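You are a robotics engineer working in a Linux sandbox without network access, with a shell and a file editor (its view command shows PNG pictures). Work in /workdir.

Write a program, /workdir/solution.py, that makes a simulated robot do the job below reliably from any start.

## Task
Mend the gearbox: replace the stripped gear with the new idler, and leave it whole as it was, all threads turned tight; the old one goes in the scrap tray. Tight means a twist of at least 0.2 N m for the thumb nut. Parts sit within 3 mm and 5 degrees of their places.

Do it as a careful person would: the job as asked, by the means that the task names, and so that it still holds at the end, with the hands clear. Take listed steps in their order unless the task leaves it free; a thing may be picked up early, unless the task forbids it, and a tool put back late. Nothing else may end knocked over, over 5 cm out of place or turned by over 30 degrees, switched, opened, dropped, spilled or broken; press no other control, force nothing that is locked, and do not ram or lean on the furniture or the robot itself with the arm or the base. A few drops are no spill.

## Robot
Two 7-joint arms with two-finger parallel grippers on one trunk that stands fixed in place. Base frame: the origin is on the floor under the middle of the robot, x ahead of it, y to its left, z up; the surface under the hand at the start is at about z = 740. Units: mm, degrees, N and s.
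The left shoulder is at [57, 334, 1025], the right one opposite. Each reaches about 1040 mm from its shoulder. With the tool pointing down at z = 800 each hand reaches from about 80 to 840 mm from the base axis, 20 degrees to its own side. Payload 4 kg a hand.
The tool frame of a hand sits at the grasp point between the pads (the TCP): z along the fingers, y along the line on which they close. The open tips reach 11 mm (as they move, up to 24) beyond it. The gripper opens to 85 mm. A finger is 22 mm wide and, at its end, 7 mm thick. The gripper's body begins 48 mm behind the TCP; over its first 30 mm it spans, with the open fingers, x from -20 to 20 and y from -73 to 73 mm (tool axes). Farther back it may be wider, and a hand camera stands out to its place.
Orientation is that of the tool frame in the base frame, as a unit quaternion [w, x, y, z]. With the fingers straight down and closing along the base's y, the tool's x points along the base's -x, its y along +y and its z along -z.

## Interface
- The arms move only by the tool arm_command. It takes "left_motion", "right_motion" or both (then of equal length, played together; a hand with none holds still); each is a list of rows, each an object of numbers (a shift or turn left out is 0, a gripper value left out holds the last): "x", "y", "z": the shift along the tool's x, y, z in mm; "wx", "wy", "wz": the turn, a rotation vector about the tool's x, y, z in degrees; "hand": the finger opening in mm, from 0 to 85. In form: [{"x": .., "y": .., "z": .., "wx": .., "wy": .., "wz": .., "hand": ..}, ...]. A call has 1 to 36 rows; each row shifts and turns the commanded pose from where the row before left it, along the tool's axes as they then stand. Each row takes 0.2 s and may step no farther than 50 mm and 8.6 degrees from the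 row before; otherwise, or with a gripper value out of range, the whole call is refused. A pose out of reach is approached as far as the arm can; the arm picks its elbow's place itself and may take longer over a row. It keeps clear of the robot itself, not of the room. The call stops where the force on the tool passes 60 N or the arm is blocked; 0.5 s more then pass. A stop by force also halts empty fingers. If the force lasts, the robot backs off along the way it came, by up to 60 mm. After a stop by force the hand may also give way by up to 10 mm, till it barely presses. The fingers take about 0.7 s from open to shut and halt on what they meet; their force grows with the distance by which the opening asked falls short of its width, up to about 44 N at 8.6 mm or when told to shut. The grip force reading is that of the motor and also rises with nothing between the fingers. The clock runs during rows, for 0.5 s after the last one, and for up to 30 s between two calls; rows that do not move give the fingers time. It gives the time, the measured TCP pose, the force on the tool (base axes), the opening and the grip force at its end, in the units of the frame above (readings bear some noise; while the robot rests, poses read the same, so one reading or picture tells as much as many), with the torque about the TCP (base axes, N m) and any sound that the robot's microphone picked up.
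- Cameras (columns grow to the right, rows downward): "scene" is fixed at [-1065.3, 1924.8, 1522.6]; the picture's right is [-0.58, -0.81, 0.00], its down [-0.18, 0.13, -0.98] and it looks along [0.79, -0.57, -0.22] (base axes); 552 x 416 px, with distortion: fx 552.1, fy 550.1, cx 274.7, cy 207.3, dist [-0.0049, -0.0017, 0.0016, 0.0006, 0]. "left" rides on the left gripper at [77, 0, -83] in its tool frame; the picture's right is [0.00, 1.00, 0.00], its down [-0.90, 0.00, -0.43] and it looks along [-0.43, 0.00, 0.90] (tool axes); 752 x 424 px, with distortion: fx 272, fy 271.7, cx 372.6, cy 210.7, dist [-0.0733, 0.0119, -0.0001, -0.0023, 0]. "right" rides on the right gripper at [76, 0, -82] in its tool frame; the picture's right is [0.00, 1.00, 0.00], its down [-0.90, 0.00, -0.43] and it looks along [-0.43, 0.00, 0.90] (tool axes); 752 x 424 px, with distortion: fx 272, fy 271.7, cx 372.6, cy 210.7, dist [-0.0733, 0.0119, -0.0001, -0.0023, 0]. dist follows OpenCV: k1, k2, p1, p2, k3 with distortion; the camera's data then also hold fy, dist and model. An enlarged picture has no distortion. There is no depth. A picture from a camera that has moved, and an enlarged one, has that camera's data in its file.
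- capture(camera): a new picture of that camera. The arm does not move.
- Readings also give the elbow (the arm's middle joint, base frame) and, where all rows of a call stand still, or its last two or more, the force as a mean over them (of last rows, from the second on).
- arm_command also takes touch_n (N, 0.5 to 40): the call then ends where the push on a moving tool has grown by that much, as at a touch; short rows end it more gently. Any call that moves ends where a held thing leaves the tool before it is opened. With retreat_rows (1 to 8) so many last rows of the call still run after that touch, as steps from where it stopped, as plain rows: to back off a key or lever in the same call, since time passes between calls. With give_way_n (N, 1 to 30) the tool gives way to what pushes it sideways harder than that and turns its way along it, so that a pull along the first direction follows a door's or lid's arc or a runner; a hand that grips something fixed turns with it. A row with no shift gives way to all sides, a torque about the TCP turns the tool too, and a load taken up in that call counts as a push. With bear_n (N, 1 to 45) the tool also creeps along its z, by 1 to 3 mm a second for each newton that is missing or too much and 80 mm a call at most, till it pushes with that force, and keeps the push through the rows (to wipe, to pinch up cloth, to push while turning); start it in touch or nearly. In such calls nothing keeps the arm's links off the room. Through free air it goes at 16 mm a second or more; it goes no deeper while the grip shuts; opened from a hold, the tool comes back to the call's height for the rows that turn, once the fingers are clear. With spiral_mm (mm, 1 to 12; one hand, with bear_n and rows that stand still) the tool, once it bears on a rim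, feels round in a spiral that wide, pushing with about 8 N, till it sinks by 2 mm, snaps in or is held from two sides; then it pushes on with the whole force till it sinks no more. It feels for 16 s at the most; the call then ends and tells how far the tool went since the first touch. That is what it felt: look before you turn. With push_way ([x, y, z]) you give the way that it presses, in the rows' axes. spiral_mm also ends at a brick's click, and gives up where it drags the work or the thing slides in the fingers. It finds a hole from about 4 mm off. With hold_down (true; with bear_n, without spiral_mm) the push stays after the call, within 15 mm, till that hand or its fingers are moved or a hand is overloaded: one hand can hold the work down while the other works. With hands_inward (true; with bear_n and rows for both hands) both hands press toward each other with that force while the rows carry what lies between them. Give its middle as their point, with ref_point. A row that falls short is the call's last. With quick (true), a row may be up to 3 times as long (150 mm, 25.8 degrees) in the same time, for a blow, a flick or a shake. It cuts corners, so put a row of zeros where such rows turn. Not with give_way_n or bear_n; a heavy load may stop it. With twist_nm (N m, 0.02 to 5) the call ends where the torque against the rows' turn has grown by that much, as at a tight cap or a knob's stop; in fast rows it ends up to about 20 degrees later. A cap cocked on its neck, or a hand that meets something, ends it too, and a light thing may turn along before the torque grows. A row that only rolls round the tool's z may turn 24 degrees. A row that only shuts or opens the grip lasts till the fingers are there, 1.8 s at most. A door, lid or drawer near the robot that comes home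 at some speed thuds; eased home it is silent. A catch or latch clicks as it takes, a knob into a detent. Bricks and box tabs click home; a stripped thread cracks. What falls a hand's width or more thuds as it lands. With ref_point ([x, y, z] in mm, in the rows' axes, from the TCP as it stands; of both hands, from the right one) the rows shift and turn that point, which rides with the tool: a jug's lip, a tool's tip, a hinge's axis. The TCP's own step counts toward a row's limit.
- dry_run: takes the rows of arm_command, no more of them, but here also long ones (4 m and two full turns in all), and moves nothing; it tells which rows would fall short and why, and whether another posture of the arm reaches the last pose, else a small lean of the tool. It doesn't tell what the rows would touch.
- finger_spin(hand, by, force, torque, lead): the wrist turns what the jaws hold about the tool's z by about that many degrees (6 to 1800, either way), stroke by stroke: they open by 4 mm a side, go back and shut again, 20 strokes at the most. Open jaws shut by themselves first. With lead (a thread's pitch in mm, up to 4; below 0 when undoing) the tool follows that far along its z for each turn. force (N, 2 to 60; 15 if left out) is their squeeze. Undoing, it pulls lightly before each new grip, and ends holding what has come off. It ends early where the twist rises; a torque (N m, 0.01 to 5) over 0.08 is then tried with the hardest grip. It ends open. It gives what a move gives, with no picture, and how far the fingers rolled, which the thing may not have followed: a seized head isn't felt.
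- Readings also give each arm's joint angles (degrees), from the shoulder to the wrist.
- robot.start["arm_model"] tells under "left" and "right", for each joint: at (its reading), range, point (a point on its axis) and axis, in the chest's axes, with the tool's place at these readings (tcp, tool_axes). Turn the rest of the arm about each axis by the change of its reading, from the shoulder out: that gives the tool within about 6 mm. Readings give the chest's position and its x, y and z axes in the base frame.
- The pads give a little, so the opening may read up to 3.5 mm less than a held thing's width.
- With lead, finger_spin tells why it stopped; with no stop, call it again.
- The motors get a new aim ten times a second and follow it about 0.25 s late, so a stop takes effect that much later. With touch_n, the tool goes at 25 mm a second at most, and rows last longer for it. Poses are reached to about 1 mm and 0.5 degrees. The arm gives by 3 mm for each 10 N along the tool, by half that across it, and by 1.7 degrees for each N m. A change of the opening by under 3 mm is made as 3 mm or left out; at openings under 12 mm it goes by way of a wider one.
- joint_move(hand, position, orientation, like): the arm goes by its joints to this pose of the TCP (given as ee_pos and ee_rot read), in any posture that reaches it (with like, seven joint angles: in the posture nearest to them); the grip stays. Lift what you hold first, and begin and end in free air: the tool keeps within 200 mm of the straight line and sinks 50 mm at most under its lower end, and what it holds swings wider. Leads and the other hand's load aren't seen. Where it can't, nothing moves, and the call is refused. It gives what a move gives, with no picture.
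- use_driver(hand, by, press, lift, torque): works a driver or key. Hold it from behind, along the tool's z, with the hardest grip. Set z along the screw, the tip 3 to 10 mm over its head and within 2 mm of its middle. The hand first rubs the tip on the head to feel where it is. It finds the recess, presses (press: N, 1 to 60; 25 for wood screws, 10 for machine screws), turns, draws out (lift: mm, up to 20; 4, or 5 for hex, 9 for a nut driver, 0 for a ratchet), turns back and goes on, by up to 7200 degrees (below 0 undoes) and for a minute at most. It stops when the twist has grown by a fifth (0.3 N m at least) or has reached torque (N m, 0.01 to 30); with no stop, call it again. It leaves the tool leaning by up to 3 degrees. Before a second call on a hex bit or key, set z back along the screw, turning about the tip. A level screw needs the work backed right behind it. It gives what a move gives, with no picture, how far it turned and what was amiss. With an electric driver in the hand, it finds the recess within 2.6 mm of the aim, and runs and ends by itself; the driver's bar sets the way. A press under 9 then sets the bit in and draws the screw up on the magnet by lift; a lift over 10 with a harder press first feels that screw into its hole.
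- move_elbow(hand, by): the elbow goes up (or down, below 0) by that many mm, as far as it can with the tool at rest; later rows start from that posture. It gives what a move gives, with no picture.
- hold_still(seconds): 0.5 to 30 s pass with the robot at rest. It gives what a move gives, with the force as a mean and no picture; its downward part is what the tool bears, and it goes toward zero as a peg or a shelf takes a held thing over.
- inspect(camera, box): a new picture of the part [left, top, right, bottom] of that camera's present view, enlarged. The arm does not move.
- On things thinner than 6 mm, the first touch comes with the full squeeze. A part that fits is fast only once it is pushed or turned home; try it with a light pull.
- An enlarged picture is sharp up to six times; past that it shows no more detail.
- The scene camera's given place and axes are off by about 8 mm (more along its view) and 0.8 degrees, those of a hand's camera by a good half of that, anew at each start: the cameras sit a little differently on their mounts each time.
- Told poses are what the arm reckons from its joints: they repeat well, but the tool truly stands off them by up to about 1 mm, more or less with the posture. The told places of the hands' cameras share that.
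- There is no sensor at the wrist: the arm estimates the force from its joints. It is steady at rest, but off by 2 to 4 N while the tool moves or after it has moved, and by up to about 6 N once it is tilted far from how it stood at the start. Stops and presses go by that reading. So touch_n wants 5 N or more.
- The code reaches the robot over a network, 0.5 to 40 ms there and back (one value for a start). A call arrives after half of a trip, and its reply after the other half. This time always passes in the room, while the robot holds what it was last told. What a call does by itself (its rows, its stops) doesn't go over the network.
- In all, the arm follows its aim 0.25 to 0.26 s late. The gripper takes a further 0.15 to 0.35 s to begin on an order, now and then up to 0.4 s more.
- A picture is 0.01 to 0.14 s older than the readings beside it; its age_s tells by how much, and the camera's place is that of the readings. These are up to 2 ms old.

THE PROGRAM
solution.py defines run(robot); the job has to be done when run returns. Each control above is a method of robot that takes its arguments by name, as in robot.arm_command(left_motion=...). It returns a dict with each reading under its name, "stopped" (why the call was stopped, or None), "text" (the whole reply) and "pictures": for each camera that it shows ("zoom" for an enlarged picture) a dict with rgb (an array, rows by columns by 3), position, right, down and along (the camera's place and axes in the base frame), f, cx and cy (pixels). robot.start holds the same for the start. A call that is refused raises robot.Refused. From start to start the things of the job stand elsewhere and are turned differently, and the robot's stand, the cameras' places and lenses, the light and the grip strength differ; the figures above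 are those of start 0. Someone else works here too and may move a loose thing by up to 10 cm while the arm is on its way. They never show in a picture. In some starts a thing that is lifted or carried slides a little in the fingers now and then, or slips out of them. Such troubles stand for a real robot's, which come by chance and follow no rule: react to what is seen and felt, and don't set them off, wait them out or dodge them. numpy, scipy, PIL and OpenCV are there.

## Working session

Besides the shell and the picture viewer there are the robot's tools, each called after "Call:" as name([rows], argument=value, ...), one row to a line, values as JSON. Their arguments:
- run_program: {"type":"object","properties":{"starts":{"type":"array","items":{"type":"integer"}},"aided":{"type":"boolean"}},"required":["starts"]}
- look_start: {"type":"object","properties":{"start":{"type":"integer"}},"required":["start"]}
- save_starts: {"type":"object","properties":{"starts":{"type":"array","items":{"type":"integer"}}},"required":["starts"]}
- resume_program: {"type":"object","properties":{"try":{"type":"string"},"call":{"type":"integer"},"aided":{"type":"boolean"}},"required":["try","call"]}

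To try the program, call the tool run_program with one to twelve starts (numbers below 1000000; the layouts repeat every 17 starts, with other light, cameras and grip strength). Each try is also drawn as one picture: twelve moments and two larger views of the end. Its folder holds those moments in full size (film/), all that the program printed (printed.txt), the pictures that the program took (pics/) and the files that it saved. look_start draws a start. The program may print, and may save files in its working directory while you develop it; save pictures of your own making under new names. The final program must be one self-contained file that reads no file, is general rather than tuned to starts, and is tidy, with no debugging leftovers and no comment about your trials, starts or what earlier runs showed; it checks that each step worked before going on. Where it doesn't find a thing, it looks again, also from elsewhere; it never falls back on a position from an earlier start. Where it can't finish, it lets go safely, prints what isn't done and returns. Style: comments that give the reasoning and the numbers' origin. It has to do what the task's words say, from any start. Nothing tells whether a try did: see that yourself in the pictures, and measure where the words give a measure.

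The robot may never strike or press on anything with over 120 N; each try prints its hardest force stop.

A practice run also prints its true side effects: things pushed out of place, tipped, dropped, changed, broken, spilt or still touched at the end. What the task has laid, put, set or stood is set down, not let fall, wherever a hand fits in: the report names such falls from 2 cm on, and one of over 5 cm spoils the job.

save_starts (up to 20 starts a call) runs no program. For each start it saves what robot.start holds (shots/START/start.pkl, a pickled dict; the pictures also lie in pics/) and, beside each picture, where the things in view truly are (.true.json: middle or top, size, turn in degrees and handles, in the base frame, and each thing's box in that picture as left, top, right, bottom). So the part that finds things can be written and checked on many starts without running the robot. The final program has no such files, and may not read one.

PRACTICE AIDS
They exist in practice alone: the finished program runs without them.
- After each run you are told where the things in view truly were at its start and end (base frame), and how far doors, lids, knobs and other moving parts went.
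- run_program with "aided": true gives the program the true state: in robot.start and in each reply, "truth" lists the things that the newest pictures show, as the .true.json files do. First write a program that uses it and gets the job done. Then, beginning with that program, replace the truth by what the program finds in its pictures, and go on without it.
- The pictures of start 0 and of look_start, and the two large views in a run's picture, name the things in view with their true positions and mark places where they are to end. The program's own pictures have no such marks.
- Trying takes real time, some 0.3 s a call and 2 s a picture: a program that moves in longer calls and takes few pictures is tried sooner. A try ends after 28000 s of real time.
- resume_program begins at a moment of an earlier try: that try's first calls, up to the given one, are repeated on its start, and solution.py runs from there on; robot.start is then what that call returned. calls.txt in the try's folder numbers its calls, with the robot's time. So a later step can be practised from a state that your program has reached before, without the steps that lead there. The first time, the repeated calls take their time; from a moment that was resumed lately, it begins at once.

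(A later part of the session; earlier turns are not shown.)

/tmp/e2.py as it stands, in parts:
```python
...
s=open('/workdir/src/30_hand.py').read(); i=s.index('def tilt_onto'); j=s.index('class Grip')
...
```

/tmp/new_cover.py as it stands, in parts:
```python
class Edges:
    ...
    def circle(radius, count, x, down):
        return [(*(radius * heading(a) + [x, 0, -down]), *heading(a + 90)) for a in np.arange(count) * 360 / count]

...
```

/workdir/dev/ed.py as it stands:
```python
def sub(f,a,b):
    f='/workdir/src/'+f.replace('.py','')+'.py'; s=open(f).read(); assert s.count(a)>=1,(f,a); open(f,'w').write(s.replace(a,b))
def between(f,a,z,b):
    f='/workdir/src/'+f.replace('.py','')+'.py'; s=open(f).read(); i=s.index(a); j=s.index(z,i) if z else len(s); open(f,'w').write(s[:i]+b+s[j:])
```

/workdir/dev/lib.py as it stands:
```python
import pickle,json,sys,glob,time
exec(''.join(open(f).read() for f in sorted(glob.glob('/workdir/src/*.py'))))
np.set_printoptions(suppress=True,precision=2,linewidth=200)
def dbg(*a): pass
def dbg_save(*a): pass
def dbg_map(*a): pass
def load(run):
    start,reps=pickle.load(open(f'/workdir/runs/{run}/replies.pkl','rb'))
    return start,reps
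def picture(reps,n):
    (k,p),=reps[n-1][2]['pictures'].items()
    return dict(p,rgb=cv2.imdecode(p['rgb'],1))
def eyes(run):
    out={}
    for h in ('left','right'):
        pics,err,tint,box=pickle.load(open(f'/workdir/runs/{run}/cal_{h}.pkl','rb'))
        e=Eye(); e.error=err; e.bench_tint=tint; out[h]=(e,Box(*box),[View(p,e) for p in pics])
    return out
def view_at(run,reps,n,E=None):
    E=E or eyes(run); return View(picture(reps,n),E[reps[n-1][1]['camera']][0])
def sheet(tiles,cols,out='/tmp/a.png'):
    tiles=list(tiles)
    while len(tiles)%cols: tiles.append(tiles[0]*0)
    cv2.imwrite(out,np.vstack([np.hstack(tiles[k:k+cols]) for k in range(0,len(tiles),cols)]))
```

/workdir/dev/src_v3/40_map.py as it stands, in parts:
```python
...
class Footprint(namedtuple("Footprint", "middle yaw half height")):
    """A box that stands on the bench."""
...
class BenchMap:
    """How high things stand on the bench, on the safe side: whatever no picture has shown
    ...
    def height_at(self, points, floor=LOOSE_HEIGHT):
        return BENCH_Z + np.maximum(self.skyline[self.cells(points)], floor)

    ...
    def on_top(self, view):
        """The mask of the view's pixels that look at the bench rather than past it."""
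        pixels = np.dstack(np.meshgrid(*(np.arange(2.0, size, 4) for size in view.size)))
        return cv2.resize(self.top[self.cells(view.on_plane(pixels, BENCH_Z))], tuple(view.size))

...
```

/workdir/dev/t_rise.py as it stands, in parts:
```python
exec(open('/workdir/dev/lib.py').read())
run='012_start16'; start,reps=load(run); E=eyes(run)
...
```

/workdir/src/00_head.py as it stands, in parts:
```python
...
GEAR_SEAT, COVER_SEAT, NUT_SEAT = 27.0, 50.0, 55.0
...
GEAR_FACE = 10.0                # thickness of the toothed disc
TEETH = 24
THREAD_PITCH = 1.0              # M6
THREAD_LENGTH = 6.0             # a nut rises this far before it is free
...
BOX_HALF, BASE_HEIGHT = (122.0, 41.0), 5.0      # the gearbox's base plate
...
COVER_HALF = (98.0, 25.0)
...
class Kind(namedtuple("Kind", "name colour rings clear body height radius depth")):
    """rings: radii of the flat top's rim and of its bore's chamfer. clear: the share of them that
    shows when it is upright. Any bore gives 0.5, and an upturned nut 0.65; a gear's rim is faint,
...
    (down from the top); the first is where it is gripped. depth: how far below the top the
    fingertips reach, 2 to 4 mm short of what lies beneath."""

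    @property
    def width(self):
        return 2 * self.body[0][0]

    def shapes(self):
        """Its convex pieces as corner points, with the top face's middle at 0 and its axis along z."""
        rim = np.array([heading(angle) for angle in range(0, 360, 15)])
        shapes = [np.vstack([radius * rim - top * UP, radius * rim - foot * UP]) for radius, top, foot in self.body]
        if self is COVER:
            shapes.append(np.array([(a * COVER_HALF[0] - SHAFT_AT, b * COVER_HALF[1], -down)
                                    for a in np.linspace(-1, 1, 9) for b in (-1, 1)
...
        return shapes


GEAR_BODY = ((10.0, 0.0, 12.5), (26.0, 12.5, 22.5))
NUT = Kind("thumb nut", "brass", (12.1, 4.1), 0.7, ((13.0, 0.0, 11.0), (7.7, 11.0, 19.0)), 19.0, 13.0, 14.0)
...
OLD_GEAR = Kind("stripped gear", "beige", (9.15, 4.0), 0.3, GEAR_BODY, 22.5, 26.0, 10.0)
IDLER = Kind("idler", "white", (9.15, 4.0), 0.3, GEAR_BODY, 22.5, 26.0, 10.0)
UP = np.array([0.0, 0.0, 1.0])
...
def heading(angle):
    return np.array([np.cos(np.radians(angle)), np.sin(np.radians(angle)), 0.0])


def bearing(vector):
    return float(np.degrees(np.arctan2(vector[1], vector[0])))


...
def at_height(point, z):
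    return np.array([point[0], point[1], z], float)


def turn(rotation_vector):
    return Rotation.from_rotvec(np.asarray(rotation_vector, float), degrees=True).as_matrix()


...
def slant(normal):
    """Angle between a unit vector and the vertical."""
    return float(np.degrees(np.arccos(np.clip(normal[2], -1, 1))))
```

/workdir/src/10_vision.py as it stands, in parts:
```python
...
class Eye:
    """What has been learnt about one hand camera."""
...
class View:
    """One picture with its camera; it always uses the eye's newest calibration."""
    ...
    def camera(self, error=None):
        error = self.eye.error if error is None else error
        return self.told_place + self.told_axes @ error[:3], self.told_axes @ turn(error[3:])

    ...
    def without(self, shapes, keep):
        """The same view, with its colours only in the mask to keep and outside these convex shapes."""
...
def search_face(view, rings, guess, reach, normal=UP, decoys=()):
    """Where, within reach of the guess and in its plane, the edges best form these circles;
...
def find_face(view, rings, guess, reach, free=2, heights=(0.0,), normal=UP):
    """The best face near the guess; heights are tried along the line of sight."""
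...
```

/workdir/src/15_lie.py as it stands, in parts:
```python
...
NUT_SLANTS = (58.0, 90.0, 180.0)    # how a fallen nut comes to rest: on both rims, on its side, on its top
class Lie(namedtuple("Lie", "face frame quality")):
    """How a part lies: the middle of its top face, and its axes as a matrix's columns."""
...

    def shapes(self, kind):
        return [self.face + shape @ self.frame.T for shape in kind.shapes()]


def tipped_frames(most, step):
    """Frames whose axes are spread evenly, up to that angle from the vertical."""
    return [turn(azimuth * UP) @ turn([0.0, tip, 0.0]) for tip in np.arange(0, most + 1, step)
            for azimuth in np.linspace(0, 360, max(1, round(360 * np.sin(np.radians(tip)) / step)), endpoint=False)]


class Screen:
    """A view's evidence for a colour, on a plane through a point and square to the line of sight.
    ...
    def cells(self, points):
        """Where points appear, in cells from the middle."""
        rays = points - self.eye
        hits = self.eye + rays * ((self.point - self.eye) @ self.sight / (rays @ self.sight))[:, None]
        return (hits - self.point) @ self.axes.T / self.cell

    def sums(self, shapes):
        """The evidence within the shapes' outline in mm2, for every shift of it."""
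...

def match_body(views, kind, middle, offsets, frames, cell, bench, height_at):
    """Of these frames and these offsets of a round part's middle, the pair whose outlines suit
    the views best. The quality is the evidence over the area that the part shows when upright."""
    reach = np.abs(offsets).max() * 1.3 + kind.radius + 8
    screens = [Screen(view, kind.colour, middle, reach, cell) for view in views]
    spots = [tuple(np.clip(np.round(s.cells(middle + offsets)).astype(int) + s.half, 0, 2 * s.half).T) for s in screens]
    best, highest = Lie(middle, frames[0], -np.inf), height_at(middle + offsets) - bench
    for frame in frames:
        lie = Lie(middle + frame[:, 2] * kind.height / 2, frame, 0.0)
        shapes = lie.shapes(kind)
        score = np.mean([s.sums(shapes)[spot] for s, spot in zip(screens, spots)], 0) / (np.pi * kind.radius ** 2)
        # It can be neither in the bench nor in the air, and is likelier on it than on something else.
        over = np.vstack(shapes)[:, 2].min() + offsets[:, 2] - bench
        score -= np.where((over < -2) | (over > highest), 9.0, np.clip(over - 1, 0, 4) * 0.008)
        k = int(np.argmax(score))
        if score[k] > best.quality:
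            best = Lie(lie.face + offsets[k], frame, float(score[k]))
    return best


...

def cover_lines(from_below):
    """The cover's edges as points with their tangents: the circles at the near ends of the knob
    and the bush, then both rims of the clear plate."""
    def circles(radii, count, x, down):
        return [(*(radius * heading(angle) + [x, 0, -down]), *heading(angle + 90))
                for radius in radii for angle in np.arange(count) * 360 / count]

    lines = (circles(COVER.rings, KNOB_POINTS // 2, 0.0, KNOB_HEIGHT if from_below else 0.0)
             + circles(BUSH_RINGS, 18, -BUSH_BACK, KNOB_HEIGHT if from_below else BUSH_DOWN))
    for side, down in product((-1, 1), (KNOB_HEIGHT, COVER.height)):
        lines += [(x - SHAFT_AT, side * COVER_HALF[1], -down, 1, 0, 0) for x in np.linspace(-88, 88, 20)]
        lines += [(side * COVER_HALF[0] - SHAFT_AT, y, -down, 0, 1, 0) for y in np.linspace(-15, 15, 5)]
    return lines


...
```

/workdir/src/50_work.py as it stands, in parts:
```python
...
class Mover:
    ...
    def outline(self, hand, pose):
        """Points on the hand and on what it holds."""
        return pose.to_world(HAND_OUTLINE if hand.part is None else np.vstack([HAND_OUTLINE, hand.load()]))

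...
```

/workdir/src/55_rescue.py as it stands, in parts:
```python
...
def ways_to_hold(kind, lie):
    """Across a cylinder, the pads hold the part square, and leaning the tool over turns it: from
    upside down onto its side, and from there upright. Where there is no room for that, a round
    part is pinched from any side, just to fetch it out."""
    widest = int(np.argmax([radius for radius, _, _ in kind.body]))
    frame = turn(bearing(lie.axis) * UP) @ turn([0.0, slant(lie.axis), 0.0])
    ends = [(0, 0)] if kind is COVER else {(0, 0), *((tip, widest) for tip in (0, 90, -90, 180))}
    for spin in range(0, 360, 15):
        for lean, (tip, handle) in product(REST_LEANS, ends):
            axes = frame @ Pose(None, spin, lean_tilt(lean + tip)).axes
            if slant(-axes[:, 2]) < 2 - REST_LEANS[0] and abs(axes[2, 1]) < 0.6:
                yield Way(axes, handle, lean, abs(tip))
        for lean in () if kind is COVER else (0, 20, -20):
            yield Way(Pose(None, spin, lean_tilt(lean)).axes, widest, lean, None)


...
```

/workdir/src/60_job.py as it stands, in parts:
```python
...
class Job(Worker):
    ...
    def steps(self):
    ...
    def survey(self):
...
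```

View /tmp/a.png

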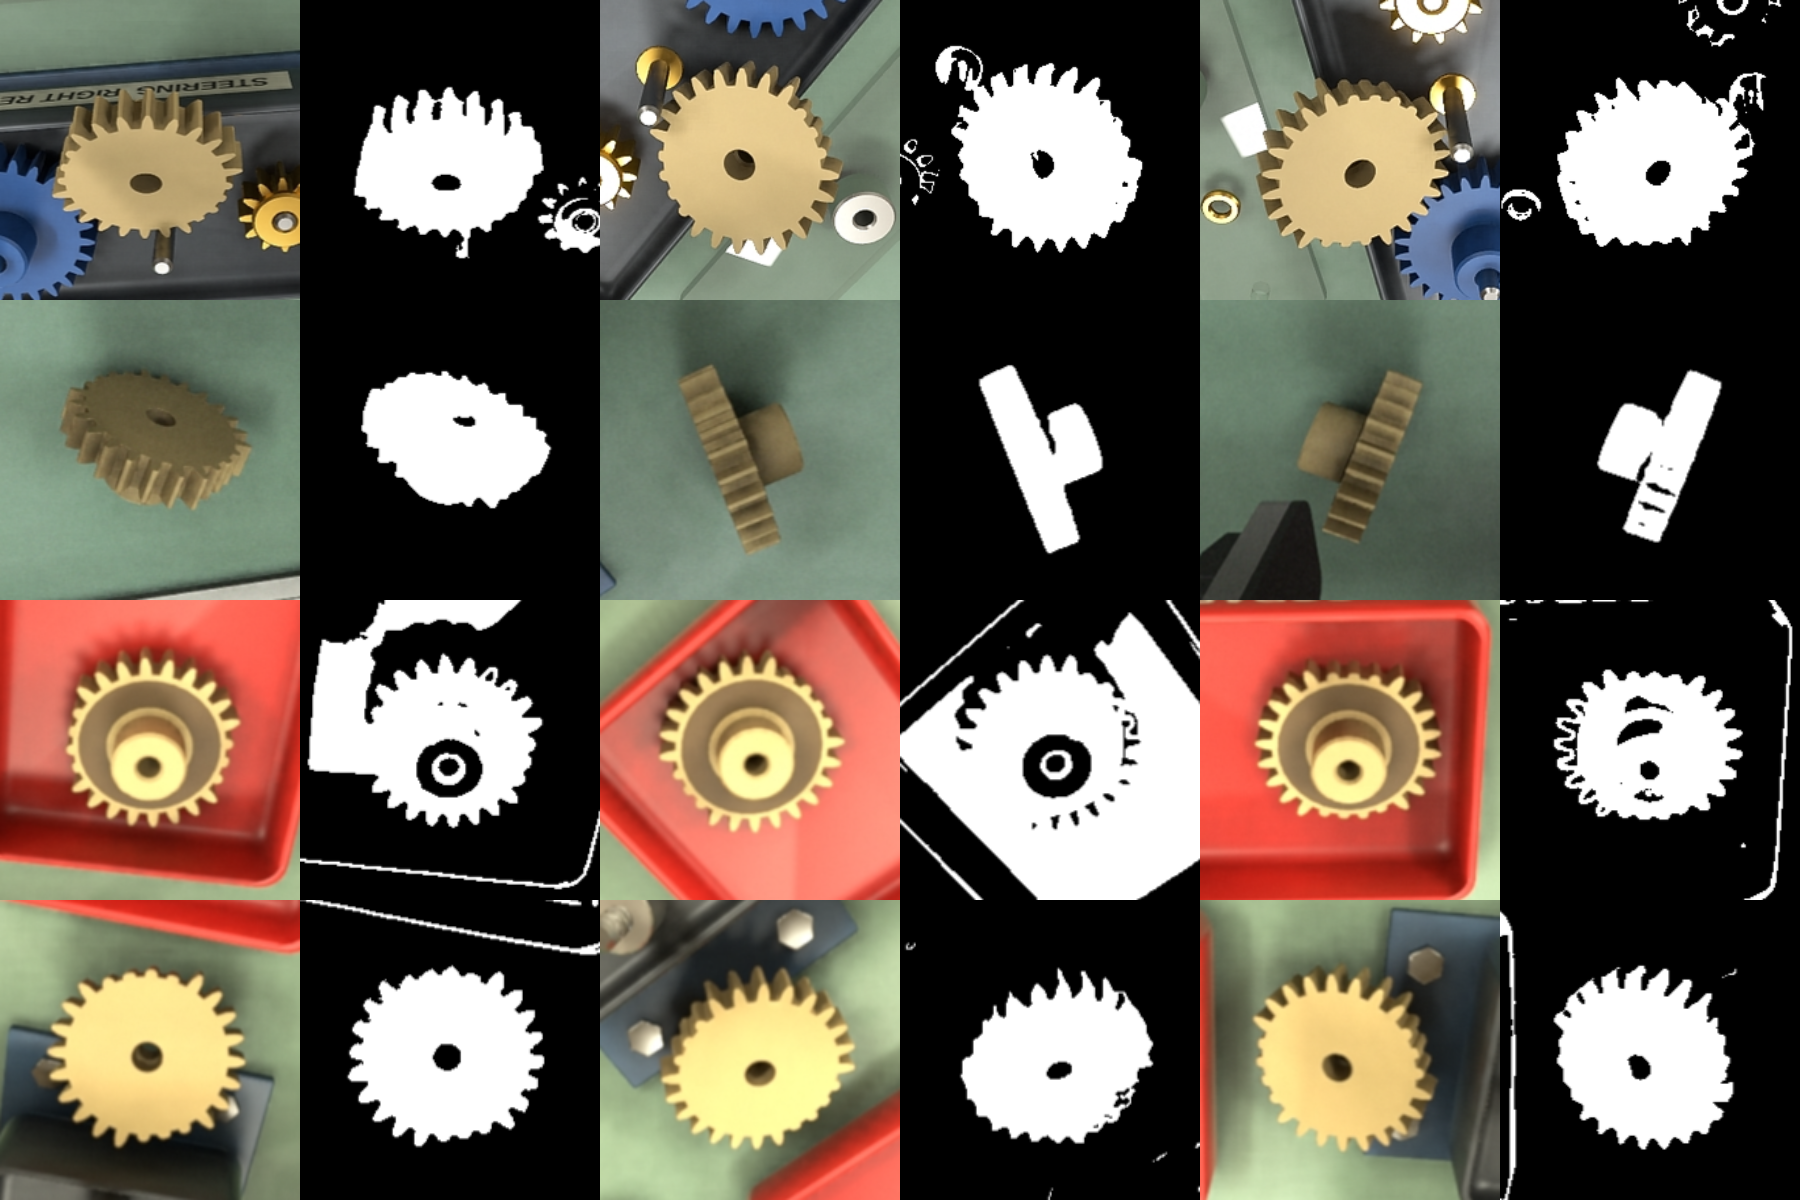

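```bash
cd /workdir && cat > /tmp/e4.py <<'E'
import sys; sys.path.insert(0,'/workdir/dev')
from ed import *
sub('00_head','''    def shapes(self):
        """Its convex pieces as corner points, with the top face's middle at 0 and its axis along z."""
        rim = np.array([heading(angle) for angle in range(0, 360, 15)])
        shapes = [np.vstack([radius * rim - top * UP, radius * rim - foot * UP]) for radius, top, foot in self.body]
''','''    @property
    def widest(self):
        return int(np.argmax([radius for radius, _, _ in self.body]))

    @property
    def pivot(self):
        """From the top face down to the middle of the widest cylinder, which rules the outline."""
        return float(np.mean(self.body[self.widest][1:]))

    def shapes(self, most=np.inf):
        """Its convex pieces as corner points, with the top face's middle at 0 and its axis along z.
        most: a radius to cut them down to."""
        rim = np.array([heading(angle) for angle in range(0, 360, 15)])
        shapes = [np.vstack([min(radius, most) * rim - down * UP for down in ends]) for radius, *ends in self.body]
''')
sub('00_head','TEETH = 24\n','TEETH, PITCH_RADIUS = 24, 24.0\n')
sub('15_lie','''    def shapes(self, kind):
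        return [self.face + shape @ self.frame.T for shape in kind.shapes()]
''','''    def shapes(self, kind, most=np.inf):
        return [self.face + shape @ self.frame.T for shape in kind.shapes(most)]
''')
between('15_lie','def match_body(','def cover_lines(','''def match_body(views, kind, lie, search, bench, height_at):
    """The lie near this one whose outlines suit the views best. search: how far it may shift and
    in what steps, then how far it may tip and in what steps. The quality is the evidence over
    the area that the part shows when upright."""
    reach, step, most, angle = search
    pivot = lie.face - lie.axis * kind.pivot
    offsets = np.stack(np.meshgrid(*(np.arange(-r, r + 0.1, step) for r in reach)), -1).reshape(-1, 3)
    screens = [Screen(view, kind.colour, pivot, 1.3 * max(reach) + kind.radius + 8, max(0.4, step / 2)) for view in views]
    spots = [tuple(np.clip(np.round(s.cells(pivot + offsets)).astype(int) + s.half, 0, 2 * s.half).T) for s in screens]
    best, highest = lie._replace(quality=-np.inf), height_at(pivot + offsets) - bench
    for frame in lie.frame @ np.array(tipped_frames(most, angle)):
        trial = Lie(pivot + frame[:, 2] * kind.pivot, frame, 0.0)
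        # Teeth and gaps even out at a gear's pitch circle.
        shapes = trial.shapes(kind, PITCH_RADIUS)
        score = np.mean([s.sums(shapes)[spot] for s, spot in zip(screens, spots)], 0) / (np.pi * kind.radius ** 2)
        # It can be neither in the bench nor in the air, and is likelier on it than on something else.
        over = np.vstack(trial.shapes(kind))[:, 2].min() + offsets[:, 2] - bench
        score -= np.where((over < -2) | (over > highest), 9.0, np.clip(over - 1, 0, 4) * 0.008)
        k = int(np.argmax(score))
        if score[k] > best.quality:
            best = Lie(trial.face + offsets[k], frame, float(score[k]))
    return best


def bore_evidence(views, kind, lie):
    """How clearly the views show the bore's mouth where this lie has it, from 0 to 1."""
    scores = []
    for view in views:
        sight = view.camera()[0] - lie.face
        facing = sight @ lie.axis / np.linalg.norm(sight)
        if abs(facing) > 0.5:
            mouth = lie.face - lie.axis * kind.height * (facing < 0)
            scores.append(search_face(view, kind.rings[1:], mouth, 3.0, lie.axis * np.sign(facing))[1])
    return sum(scores) / len(views)


def find_body(views, kind, guess, bench, height_at):
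    """How a nut or gear lies near the guess, from its outlines: roughly, then ever more finely."""
    def refined(lie, *searches):
        for search in searches:
            lie = match_body(views, kind, lie, search, bench, height_at)
        return lie

    fine = ((3, 3, 4), 0.5, 16, 4)
    lie = refined(Lie(at_height(guess, bench + 45 + kind.pivot), np.eye(3), 0.0),
                  ((42, 42, 42), 3.0, 180, 45), ((12, 12, 18), 1.5, 180, 15), fine)
    if kind is not NUT:
        # Seen from above, the disc hides on which side the hub is. The bore's mouth tells.
        other = Lie(lie.face - 2 * kind.pivot * lie.axis, lie.frame @ turn([180.0, 0, 0]), 0.0)
        other = refined(other, ((6, 6, 15), 1.5, 30, 10), fine)
        dbg('   sides', [(round(slant(x.axis)), round(x.quality, 2), round(bore_evidence(views, kind, x), 2)) for x in (lie, other)])  #DBG
        return max(lie, other, key=lambda lie: lie.quality + 0.5 * bore_evidence(views, kind, lie))
    if lie.quality > 0.3:
        # A nut's foot lies in the dark, so the top face tells more surely whether it is upright.
        top = lie.face + (UP - lie.axis) * kind.height / 2
        faces = [find_face(view, kind.rings, top, 6.0, 3) for view in views]
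        if np.median([face.quality for face in faces]) > 0.8:
            centre = np.mean([face.centre for face in faces if face.quality > 0.8], 0)
            return Lie(centre, np.eye(3), lie.quality)
        for rest in NUT_SLANTS:
            if abs(slant(lie.axis) - rest) < 13 and np.vstack(lie.shapes(kind))[:, 2].min() < bench + 4:
                frame = turn(bearing(lie.axis) * UP) @ turn([0.0, rest, 0.0])
                return Lie(top + (frame[:, 2] - UP) * kind.height / 2, frame, lie.quality)
    return lie


''')
sub('55_rescue','''    widest = int(np.argmax([radius for radius, _, _ in kind.body]))
''','')
sub('55_rescue','(tip, widest)','(tip, kind.widest)')
sub('55_rescue','.axes, widest,','.axes, kind.widest,')
E
python3 /tmp/e4.py; cat > /tmp/g2.py <<'E'
exec(open('/workdir/dev/lib.py').read())
import os
from multiprocessing import Pool
cv2.setNumThreads(1)
K={k.name:k for k in (NUT,OLD_GEAR,IDLER)}
def job(run):
    global dbg
    start,reps=load(run); E=eyes(run); out=[]; msg=[]
    dbg=lambda *a: msg.append(a[1])
    m=BenchMap(); B=E['left'][1]
    things = {"gearbox": Footprint(B.middle, B.yaw, BOX_HALF, GEAR_SEAT + 3),"gearbox top": Footprint(B.middle, B.yaw, COVER_HALF, NUT_SEAT + NUT.height)}
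    m.survey(E['left'][2]+E['right'][2]+[View(start['pictures'][h],E[h][0]) for h in E],things); last=None
    for k,L in enumerate(pickle.load(open(f'/workdir/runs/{run}/lies.pkl','rb'))):
        t=L['truth']
        if L['kind'] not in sys.argv[2].split(',') or not t or (last and np.linalg.norm(np.array(t['centre'])-last['centre'])<3 and abs(t['tilt']-last['tilt'])<8): continue
        last=t; kind=K[L['kind']]
        e=Eye(); e.error=L['err']; e.bench_tint=L['tint']
        V=[View(dict(p,rgb=cv2.imdecode(p['rgb'],1)),e) for p in L['pics']]
        t0=time.time(); msg.clear()
        lie=find_body([v.without(L['wipe'],m.on_top(v)) for v in V],kind,L['guess'],L['bench'],m.height_at)
        mid=lie.face-lie.axis*kind.height/2
        out.append(f"{run} {k} slant {slant(lie.axis):.0f} ({t['tilt']}) q {lie.quality:.2f} {(mid-t['centre']).round(0)} {msg} was {slant(L['lie'][1][:,2]):.0f} {time.time()-t0:.0f}s")
    return out
runs=[f.split('/')[3] for f in sorted(glob.glob(f'/workdir/runs/{sys.argv[1]}*/lies.pkl'))]
with Pool(2) as p:
    for o in p.map(job,runs):
        for l in o: print(l)
E
OMP_NUM_THREADS=1 python3 /tmp/g2.py 023 "stripped gear"
```

```text
023_start0 0 slant 38 (39) q 0.51 [-0. -1.  1.] [[(38, 0.51, 0.45), (153, 0.49, 0.13)]] was 41 2s
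023_start0 1 slant 165 (161) q 0.66 [-0.  0.  1.] [[(165, 0.66, 0.94), (17, 0.66, 0.14)]] was 18 2s
023_start0 4 slant 165 (159) q 0.66 [1. 1. 0.] [[(165, 0.66, 0.92), (11, 0.66, 0.1)]] was 31 2s
023_start0 5 slant 148 (146) q 0.64 [-0.  0.  1.] [[(148, 0.64, 0.91), (24, 0.64, 0.13)]] was 28 2s
023_start0 6 slant 140 (136) q 0.60 [ 1. -0.  1.] [[(140, 0.6, 0.61), (22, 0.59, 0.11)]] was 135 2s
023_start0 7 slant 90 (90) q 0.42 [-0. -1. -1.] [[(90, 0.42, 0.19), (83, 0.28, 0.04)]] was 87 2s
023_start0 8 slant 90 (90) q 0.42 [0. 0. 0.] [[(90, 0.42, 0.19), (103, 0.31, 0.0)]] was 90 2s
023_start0 9 slant 90 (90) q 0.43 [ 1.  1. -1.] [[(90, 0.43, 0.21), (100, 0.31, 0.0)]] was 90 2s
023_start0 11 slant 93 (90) q 0.42 [-1. -0.  2.] [[(93, 0.42, 0.19), (104, 0.29, 0.0)]] was 90 2s
023_start0 12 slant 90 (90) q 0.43 [-0. -0. -0.] [[(90, 0.43, 0.22), (103, 0.31, 0.0)]] was 90 2s
023_start10 0 slant 4 (0) q 0.67 [-1.  1.  0.] [[(4, 0.67, 0.81), (178, 0.51, 0.26)]] was 7 2s
023_start10 1 slant 169 (180) q 0.72 [-0.  0.  0.] [[(169, 0.72, 0.94), (21, 0.73, 0.35)]] was 22 2s
023_start10 3 slant 173 (180) q 0.67 [-1.  1.  1.] [[(173, 0.67, 0.95), (21, 0.68, 0.33)]] was 26 2s
023_start10 4 slant 172 (180) q 0.70 [-0.  1.  0.] [[(172, 0.7, 0.95), (20, 0.71, 0.77)]] was 22 2s
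023_start10 6 slant 170 (180) q 0.41 [-1. -0.  3.] [[(170, 0.41, 0.59), (21, 0.42, 0.07)]] was 22 2s
023_start10 7 slant 172 (180) q 0.67 [-1.  1.  1.] [[(172, 0.67, 0.95), (18, 0.66, 0.32)]] was 19 2s
023_start10 8 slant 169 (180) q 0.35 [ 0. -1.  3.] [[(169, 0.35, 0.46), (20, 0.36, 0.07)]] was 19 2s
023_start10 10 slant 172 (180) q 0.41 [ 1. -1.  1.] [[(172, 0.41, 0.52), (16, 0.41, 0.0)]] was 15 2s
023_start10 11 slant 171 (180) q 0.51 [ 0.  1. -0.] [[(171, 0.51, 0.68), (18, 0.52, 0.25)]] was 18 2s
023_start10 12 slant 134 (137) q 0.58 [-3. -2.  2.] [[(42, 0.58, 0.35), (134, 0.58, 0.88)]] was 27 2s
023_start2 0 slant 166 (0) q 0.68 [-2. -3. -3.] [[(16, 0.71, 0.4), (166, 0.68, 0.76)]] was 155 2s
023_start2 2 slant 160 (0) q 0.67 [-4. -1. -2.] [[(15, 0.7, 0.44), (160, 0.67, 0.81)]] was 26 2s
023_start2 3 slant 159 (0) q 0.66 [-2. -4. -2.] [[(19, 0.7, 0.26), (159, 0.66, 0.67)]] was 25 2s
023_start2 4 slant 12 (7) q 0.71 [ 1. -1.  1.] [[(12, 0.71, 0.72), (178, 0.58, 0.76)]] was 11 2s
023_start2 5 slant 156 (164) q 0.73 [-0.  0.  1.] [[(156, 0.73, 0.96), (32, 0.73, 0.37)]] was 35 2s
023_start2 6 slant 134 (137) q 0.69 [0. 0. 2.] [[(134, 0.69, 0.97), (43, 0.68, 0.41)]] was 51 2s
023_start8 0 slant 157 (159) q 0.66 [ 1. -0.  1.] [[(157, 0.66, 0.92), (12, 0.67, 0.09)]] was 28 2s
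023_start8 1 slant 157 (155) q 0.66 [ 2.  0. -1.] [[(157, 0.66, 0.91), (15, 0.66, 0.16)]] was 27 2s
023_start8 4 slant 139 (138) q 0.61 [ 1. -0.  1.] [[(139, 0.61, 0.61), (33, 0.61, 0.32)]] was 39 2s
023_start8 12 slant 173 (180) q 0.73 [-1. -1.  1.] [[(173, 0.73, 0.96), (24, 0.74, 0.52)]] was 23 2s
```

```bash
cd /workdir; ls; ls src dev; wc -l src/*; cat dev/build.py; cat dev/log.sh
```

```text
dev
pics
runs
shots
solution.py
src
start0
dev:
build.py
debug_tail.py
drop_any.py
drop_nut.py
e1.py
e2.py
e3.py
e4.py
e5.py
e6.py
e7.py
e8.py
e9.py
ed.py
geo0.py
geo1.py
lib.py
log.sh
mont.py
src_v1
src_v2
src_v3
t_bush.py
t_coarse.py
t_col.py
t_col2.py
t_lay.py
t_model.py
t_ring.py
t_rise.py
xlib.py

src:
00_head.py
10_vision.py
15_lie.py
20_box.py
30_hand.py
40_map.py
50_work.py
55_rescue.py
60_job.py
   130 src/00_head.py
   232 src/10_vision.py
   231 src/15_lie.py
   129 src/20_box.py
   242 src/30_hand.py
   145 src/40_map.py
   282 src/50_work.py
   300 src/55_rescue.py
   464 src/60_job.py
  2155 total
import glob,sys,re
s=''.join(open(f).read() for f in sorted(glob.glob('/workdir/src/*.py')))
if 'final' in sys.argv:
    s=''.join(l for l in s.splitlines(True) if not l.rstrip().endswith('#DBG'))
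else:
    s+=open('/workdir/dev/debug_tail.py').read()
    if len(sys.argv)>1: s+=open(sys.argv[1]).read()
open('/workdir/solution.py','w').write(s)
compile(s,'solution.py','exec'); print(len(s.splitlines()),'lines')
#!/bin/bash
# usage: log.sh run [pattern to drop]
grep -v "pic call\|${2:-zzzz}" /workdir/runs/$1/log.txt | sed 's/array//g; s/Footprint//; s/np.float64//g; s/  */ /g' | cut -c1-${W:-170}
```

```bash
cd /workdir; cat src/00_head.py src/10_vision.py
```

```text
"""Mend the gearbox: nuts off, cover off, stripped gear to the scrap tray, new idler in,
cover on, nuts on and tight.

Everything is found with the hand cameras. Each hand first calibrates its camera on the
gearbox, since the mounts are off by several mm. Every part has a round, flat top face with
a bore, and the two circles of that face give its place, on the bench and in the fingers.
Units are mm, degrees, N and N m, in the robot's base frame.
"""
import copy
from collections import namedtuple
from itertools import chain, product

import cv2
import numpy as np
from scipy import ndimage
from scipy.optimize import least_squares
from scipy.spatial.transform import Rotation

# ---------------------------------------------------------------------------- the parts
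# Sizes were measured in rectified close-ups. Heights count from the bench top, and places
# on the gearbox from its middle, along its length toward the brass pinion.
BENCH_Z = 740.0                 # "about", by the task; the calibration refines it
STUD_AT = (84.0, -84.0)
SHAFT_AT = 13.4                 # the idler's shaft, under the cover's knob
BUSH_BACK = 50.4                # from there back to the output shaft and the cover's bush
GEAR_SEAT, COVER_SEAT, NUT_SEAT = 27.0, 50.0, 55.0
SHAFT_TOP, STUD_TOP = 57.0, 68.5
KNOB_HEIGHT, BUSH_DOWN = 13.0, 10.0     # from the knob's top down to the plate, and to the bush's top
GEAR_FACE = 10.0                # thickness of the toothed disc
TEETH, PITCH_RADIUS = 24, 24.0
THREAD_PITCH = 1.0              # M6
THREAD_LENGTH = 6.0             # a nut rises this far before it is free
PINION_AT, PINION_RADIUS, PINION_TOP = 50.0, 16.0, 40.0
BOX_HALF, BASE_HEIGHT = (122.0, 41.0), 5.0      # the gearbox's base plate
TUB_HALF, TUB_HEIGHT = (99.0, 35.0), 37.0       # the housing on it
COVER_HALF = (98.0, 25.0)
TRAY_HALF, TRAY_HEIGHT, TRAY_FLOOR = (55.0, 45.0), 25.0, 4.0
BUSH_RINGS = (6.2, 4.15)


class Kind(namedtuple("Kind", "name colour rings clear body height radius depth")):
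    """rings: radii of the flat top's rim and of its bore's chamfer. clear: the share of them that
    shows when it is upright. Any bore gives 0.5, and an upturned nut 0.65; a gear's rim is faint,
    white on white, but its teeth vouch for it, as the plate does for the cover's knob. body: its cylinders, each as radius, from and to
    (down from the top); the first is where it is gripped. depth: how far below the top the
    fingertips reach, 2 to 4 mm short of what lies beneath."""

    @property
    def width(self):
        return 2 * self.body[0][0]

    @property
    def widest(self):
        return int(np.argmax([radius for radius, _, _ in self.body]))

    @property
    def pivot(self):
        """From the top face down to the middle of the widest cylinder, which rules the outline."""
        return float(np.mean(self.body[self.widest][1:]))

    def shapes(self, most=np.inf):
        """Its convex pieces as corner points, with the top face's middle at 0 and its axis along z.
        most: a radius to cut them down to."""
        rim = np.array([heading(angle) for angle in range(0, 360, 15)])
        shapes = [np.vstack([min(radius, most) * rim - down * UP for down in ends]) for radius, *ends in self.body]
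        if self is COVER:
            shapes.append(np.array([(a * COVER_HALF[0] - SHAFT_AT, b * COVER_HALF[1], -down)
                                    for a in np.linspace(-1, 1, 9) for b in (-1, 1)
                                    for down in (KNOB_HEIGHT, self.height)]))
        return shapes


GEAR_BODY = ((10.0, 0.0, 12.5), (26.0, 12.5, 22.5))
NUT = Kind("thumb nut", "brass", (12.1, 4.1), 0.7, ((13.0, 0.0, 11.0), (7.7, 11.0, 19.0)), 19.0, 13.0, 14.0)
COVER = Kind("cover", "white", (10.2, 4.15), 0.0, ((11.0, 0.0, KNOB_HEIGHT),), 18.0, 25.0, 10.5)
OLD_GEAR = Kind("stripped gear", "beige", (9.15, 4.0), 0.3, GEAR_BODY, 22.5, 26.0, 10.0)
IDLER = Kind("idler", "white", (9.15, 4.0), 0.3, GEAR_BODY, 22.5, 26.0, 10.0)

UP = np.array([0.0, 0.0, 1.0])


class Failed(Exception):
    """A step could not be done, even after trying again."""


class Mishap(Exception):
    """Something went wrong that another try may put right."""


class Slip(Mishap):
    """A part left the fingers."""


def heading(angle):
    return np.array([np.cos(np.radians(angle)), np.sin(np.radians(angle)), 0.0])


def bearing(vector):
    return float(np.degrees(np.arctan2(vector[1], vector[0])))


def wrap(angle, period=360.0):
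    return (angle + period / 2) % period - period / 2


def gap(a, b):
    """Horizontal distance."""
    return float(np.hypot(a[0] - b[0], a[1] - b[1]))


def at_height(point, z):
    return np.array([point[0], point[1], z], float)


def turn(rotation_vector):
    return Rotation.from_rotvec(np.asarray(rotation_vector, float), degrees=True).as_matrix()


def tilt_onto(start, end):
    """The least rotation (as a vector) that takes one unit vector onto another."""
    axis = np.cross(start, end)
    size = np.linalg.norm(axis)
    return axis * np.degrees(np.arctan2(size, start @ end)) / max(size, 1e-9)


def slant(normal):
    """Angle between a unit vector and the vertical."""
    return float(np.degrees(np.arccos(np.clip(normal[2], -1, 1))))


# ---------------------------------------------------------------------------- pictures
class Eye:
    """What has been learnt about one hand camera."""

    def __init__(self):
        self.error = np.zeros(6)    # its true pose in the told one: shift, rotation vector
        self.bench_tint = None      # the bench's colour as this camera sees it


class View:
    """One picture with its camera; it always uses the eye's newest calibration."""

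    def __init__(self, picture, eye):
        self.eye = eye
        self.rgb = np.ascontiguousarray(picture["rgb"])
        self.told_place = np.asarray(picture["position"], float)
        self.told_axes = np.array([picture[k] for k in ("right", "down", "along")], float).T
        self.focal = np.array([picture["f"], picture.get("fy", picture["f"])], float)
        self.centre = np.array([picture["cx"], picture["cy"]], float)
        self.dist = np.asarray(picture.get("dist", np.zeros(5)), float)
        self.size = np.array(self.rgb.shape[1::-1])
        self._colours = None

    def camera(self, error=None):
        error = self.eye.error if error is None else error
        return self.told_place + self.told_axes @ error[:3], self.told_axes @ turn(error[3:])

    def project(self, points, error=None):
        place, axes = self.camera(error)
        local = (np.asarray(points, float) - place) @ axes
        depth = np.maximum(local[..., 2], 1e-3)
        x, y = local[..., 0] / depth, local[..., 1] / depth
        r2 = np.minimum(x * x + y * y, 5.0)     # beyond the picture's corners the model folds back
        k1, k2, p1, p2, k3 = self.dist
        gain = 1 + r2 * (k1 + r2 * (k2 + r2 * k3))
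        xc, yc = np.clip(x, -3, 3), np.clip(y, -3, 3)
        u = x * gain + 2 * p1 * xc * yc + p2 * (r2 + 2 * xc * xc)
        v = y * gain + p1 * (r2 + 2 * yc * yc) + 2 * p2 * xc * yc
        return np.clip(np.stack([u, v], -1) * self.focal + self.centre, -1e4, 1e4)

    def rays(self, pixels):
        flat = ((np.reshape(pixels, (-1, 2)) - self.centre) / self.focal)[:, None, :]
        ideal = cv2.undistortPoints(flat, np.eye(3), self.dist)[:, 0]
        rays = np.c_[ideal, np.ones(len(ideal))] @ self.camera()[1].T
        return rays.reshape(np.shape(pixels)[:-1] + (3,))

    def on_plane(self, pixels, z):
        place, rays = self.camera()[0], self.rays(pixels)
        return place + rays * ((z - place[2]) / np.minimum(rays[..., 2], -1e-3))[..., None]

    def sees(self, points, border=0.0):
        pixels = self.project(points)
        return np.all((pixels >= border) & (pixels <= self.size - 1 - border), -1)

    def sample(self, image, points, outside=cv2.BORDER_CONSTANT):
        """The image's values at a two-dimensional array of world points."""
        pixels = self.project(points).astype(np.float32)
        return cv2.remap(image, pixels[..., 0], pixels[..., 1], cv2.INTER_LINEAR, borderMode=outside)

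    def pixel_size(self, point):
        place, axes = self.camera()
        return float(max((point - place) @ axes[:, 2], 1.0) / self.focal[0])

    def colours(self):
        """Masks of the colours that matter. The cameras' casts differ a lot, so hues are log
        ratios (red/green, blue/green) taken relative to the green bench top."""
        if self._colours is None:
            logs = np.log(cv2.GaussianBlur(self.rgb.astype(np.float32), (0, 0), 0.9) + 8)
            tint, level = logs[..., ::2] - logs[..., 1:2], logs[..., 1]
            if self.eye.bench_tint is None:
                self.eye.bench_tint = find_bench_tint(tint[level > np.log(70)])
            red, blue = np.moveaxis(tint - self.eye.bench_tint, -1, 0)
            bench = (np.abs(red) < 0.095) & (np.abs(blue) < 0.13) & (level > np.log(55))
            light = level - (np.median(level[bench]) if bench.any() else np.log(160))
            bench &= light > -0.36      # polished steel mirrors the bench, but darker
            warmth, scarlet = red - blue, (red > 0.85) & (blue > -0.25) & (light > -2.4)
            self._colours = {
                "bench": bench,
                "white": (red > 0.1) & (red < 0.36) & (blue > -0.05) & (blue < 0.35) & (light > -0.45),
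                "beige": (warmth > 0.3) & (warmth < 0.95) & (light > -0.8) & ~scarlet,
                "brass": (warmth > 0.5) & (blue < -0.2) & (light > -1.5) & ~scarlet,
                "blue": (warmth < -0.16) & (light > -1.6),
                "red": scarlet,
            }
        return self._colours

    def without(self, shapes, keep):
        """The same view, with its colours only in the mask to keep and outside these convex shapes."""
        for points in shapes:
            cv2.fillConvexPoly(keep, cv2.convexHull(self.project(points).astype(np.int32)), 0)
        other = copy.copy(self)
        other._colours = {name: mask & (keep > 0) for name, mask in self.colours().items()}
        return other


def find_bench_tint(tints):
    """The greenest of the large colour clusters; the floor and the leaflets are redder."""
    counts, red, blue = np.histogram2d(*tints.T, bins=100, range=[[-1, 1], [-1.3, 0.7]])
    mass = ndimage.uniform_filter(counts, 5) * 25 / len(tints)
    smooth = ndimage.gaussian_filter(counts, 1.2)
    peaks = np.argwhere((smooth == ndimage.maximum_filter(smooth, 7)) & (mass > 0.04))
    if not len(peaks):
        peaks = np.argwhere(smooth == smooth.max())
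    centres = np.c_[red[peaks[:, 0]], blue[peaks[:, 1]]] + 0.01
    best = centres[np.argmin(2 * centres[:, 0] + np.maximum(centres[:, 1], 0) * 4)]
    return np.median(tints[np.all(np.abs(tints - best) < 0.07, 1)], 0)


# ---------------------------------------------------------------------------- round faces
Face = namedtuple("Face", "centre normal quality")


def plane_axes(normal):
    first = np.cross([0.0, 1.0, 0.0], normal)
    first /= np.linalg.norm(first)
    return first, np.cross(normal, first)


def frame_of(normal):
    return np.c_[(*plane_axes(normal), normal)]


def edge_field(image):
    """Edge directions as doubled angles, so that dark-to-light and light-to-dark agree, with
    a weight that saturates: polished metal makes any contrast from faint to glaring."""
    gx = cv2.Sobel(image, cv2.CV_32F, 0, 1, scale=0.125)
    gy = cv2.Sobel(image, cv2.CV_32F, 1, 0, scale=0.125)
    xx, yy, xy = (gx * gx).sum(-1), (gy * gy).sum(-1), (gx * gy).sum(-1)
    scale = xx + yy + max(20.0, 6 * float(np.median(xx + yy)))
    return (xx - yy) / scale, 2 * xy / scale


def search_face(view, rings, guess, reach, normal=UP, decoys=()):
    """Where, within reach of the guess and in its plane, the edges best form these circles;
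    but not in line with a decoy."""
    step = float(np.clip(view.pixel_size(guess), 0.2, 0.45))
    inner = int(np.ceil((max(rings) + 1.5) / step))
    half = inner + int(np.ceil(reach / step))
    ex, ey = plane_axes(normal)
    a, b = np.mgrid[-half:half + 1, -half:half + 1] * step
    image = view.sample(view.rgb, guess + a[..., None] * ex + b[..., None] * ey, cv2.BORDER_REPLICATE)
    field = edge_field(cv2.GaussianBlur(image.astype(np.float32), (0, 0), 0.8))
    a, b = np.mgrid[-inner:inner + 1, -inner:inner + 1] * step
    radius, angle = np.hypot(a, b), 2 * np.arctan2(b, a)
    bands = [np.exp(-0.5 * ((radius - r) / step) ** 2) for r in rings]
    weight = sum(band / band.sum() for band in bands) / len(rings)
    score = sum(cv2.matchTemplate(part, (weight * wave(angle)).astype(np.float32), cv2.TM_CCORR)
                for part, wave in zip(field, (np.cos, np.sin)))
    middle, eye = half - inner, view.camera()[0]
    for decoy in decoys:
        behind = eye + (decoy - eye) * ((guess - eye) @ normal) / min((decoy - eye) @ normal, -1.0) - guess
        cv2.circle(score, (int(behind @ ey / step) + middle, int(behind @ ex / step) + middle), int(7 / step), 0, -1)
    i, j = np.unravel_index(np.argmax(score), score.shape)
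    return guess + (i - middle) * step * ex + (j - middle) * step * ey, float(score[i, j])


def ring_edges(view, image, rings, centre, normal, span):
    """Rays through the strongest edge within span of each circle, every 5 degrees."""
    ex, ey = plane_axes(normal)
    angles = np.radians(np.arange(0, 360, 5.0))
    spokes = np.tile(np.outer(np.cos(angles), ex) + np.outer(np.sin(angles), ey), (len(rings), 1))
    radii = np.repeat(rings, len(angles))
    offsets = np.linspace(-span, span, 25)
    points = centre + spokes[:, None] * (radii[:, None] + offsets)[..., None]
    profile = view.sample(image, points, cv2.BORDER_REPLICATE)
    slope = np.linalg.norm(np.gradient(profile, offsets, axis=1), axis=2)
    slope = ndimage.gaussian_filter1d(slope, 1.5, axis=1, mode="nearest")
    peak = np.zeros(slope.shape, bool)
    peak[:, 1:-1] = (slope[:, 1:-1] >= slope[:, :-2]) & (slope[:, 1:-1] > slope[:, 2:])
    ranked = slope * peak * np.exp(-0.5 * (offsets / (0.6 * span)) ** 2)
    rows, best = np.arange(len(radii)), np.clip(ranked.argmax(1), 1, len(offsets) - 2)
    before, here, after = (slope[rows, best + k] for k in (-1, 0, 1))
    shift = np.clip(0.5 * (before - after) / np.minimum(before - 2 * here + after, -1e-6), -1, 1)
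    edges = centre + spokes * (radii + offsets[best] + shift * (offsets[1] - offsets[0]))[:, None]
    # Below some 4 grey levels a pixel it is grain, not an edge.
    good = peak[rows, best] & (here * view.pixel_size(centre) > 4) & view.sees(edges, 1)
    return edges[good] - view.camera()[0], radii[good], len(radii)


def fit_face(view, rings, centre, normal=UP, free=2):
    """Refine a face's pose. free: 2 keeps it in its plane, 3 also takes its distance from its
    size, 5 also its tilt from its shape. The quality is the share of the circles that fits."""
    image = cv2.GaussianBlur(view.rgb.astype(np.float32), (0, 0), 0.7)
    place, grain = view.camera()[0], max(0.06, 0.35 * view.pixel_size(centre))
    quality = 0.0
    for span in (0.8, 0.55, 0.45):
        rays, radii, total = ring_edges(view, image, rings, centre, normal, max(span, 5 * grain))
        if len(radii) < 0.2 * total:
            return Face(centre, normal, 0.0)
        ex, ey = plane_axes(normal)

        def posed(values):
            v = np.r_[values, np.zeros(5 - free)]
            return centre + v[0] * ex + v[1] * ey + v[2] * normal, turn(v[3] * ex + v[4] * ey) @ normal

        def misfit(values):
            c, n = posed(values)
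            hits = place + rays * ((c - place) @ n / (rays @ n))[:, None]
            return np.linalg.norm(hits - c, axis=1) - radii

        result = least_squares(misfit, np.zeros(free), loss="cauchy", f_scale=grain, max_nfev=30)
        centre, normal = posed(result.x)
        quality = float(np.sum(np.abs(result.fun) < 2 * grain) / total)
    return Face(centre, normal, quality)


def find_face(view, rings, guess, reach, free=2, heights=(0.0,), normal=UP):
    """The best face near the guess; heights are tried along the line of sight."""
    sight = guess - view.camera()[0]
    starts = [search_face(view, rings, guess + sight * h / (sight @ normal), reach, normal) for h in heights]
    starts.sort(key=lambda start: -start[1])
    faces = [fit_face(view, rings, centre, normal, free) for centre, _ in starts[:2]]
    return max(faces, key=lambda face: face.quality)


def tooth_phase(view, hub_top, normal=UP):
    """Bearing of a tooth's middle (modulo the tooth pitch) and how clearly the teeth show.
    The teeth's top faces are lighter than their flanks and than what lies between them."""
    ex, ey = plane_axes(normal)
    angles = np.radians(np.arange(0, 360, 0.5))
    spokes = np.outer(np.cos(angles), ex) + np.outer(np.sin(angles), ey)
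    disc = hub_top - normal * (IDLER.height - GEAR_FACE)
    points = disc + spokes * np.linspace(22.6, 24.6, 5)[:, None, None]
    profile = view.sample(view.rgb[..., 0].astype(np.float32), points).mean(0)
    per_tooth = profile.reshape(TEETH, -1)
    per_tooth = per_tooth - per_tooth.mean(1, keepdims=True)
    waves = (per_tooth * np.exp(1j * TEETH * angles).reshape(TEETH, -1)).mean(1)
    # Each tooth votes with at most the weight of a clear one, so fingers and gaps don't sway it.
    vote = np.mean(waves / (np.abs(waves) + 6.0))
    return float(np.degrees(np.angle(vote)) / TEETH), float(np.abs(vote))
```

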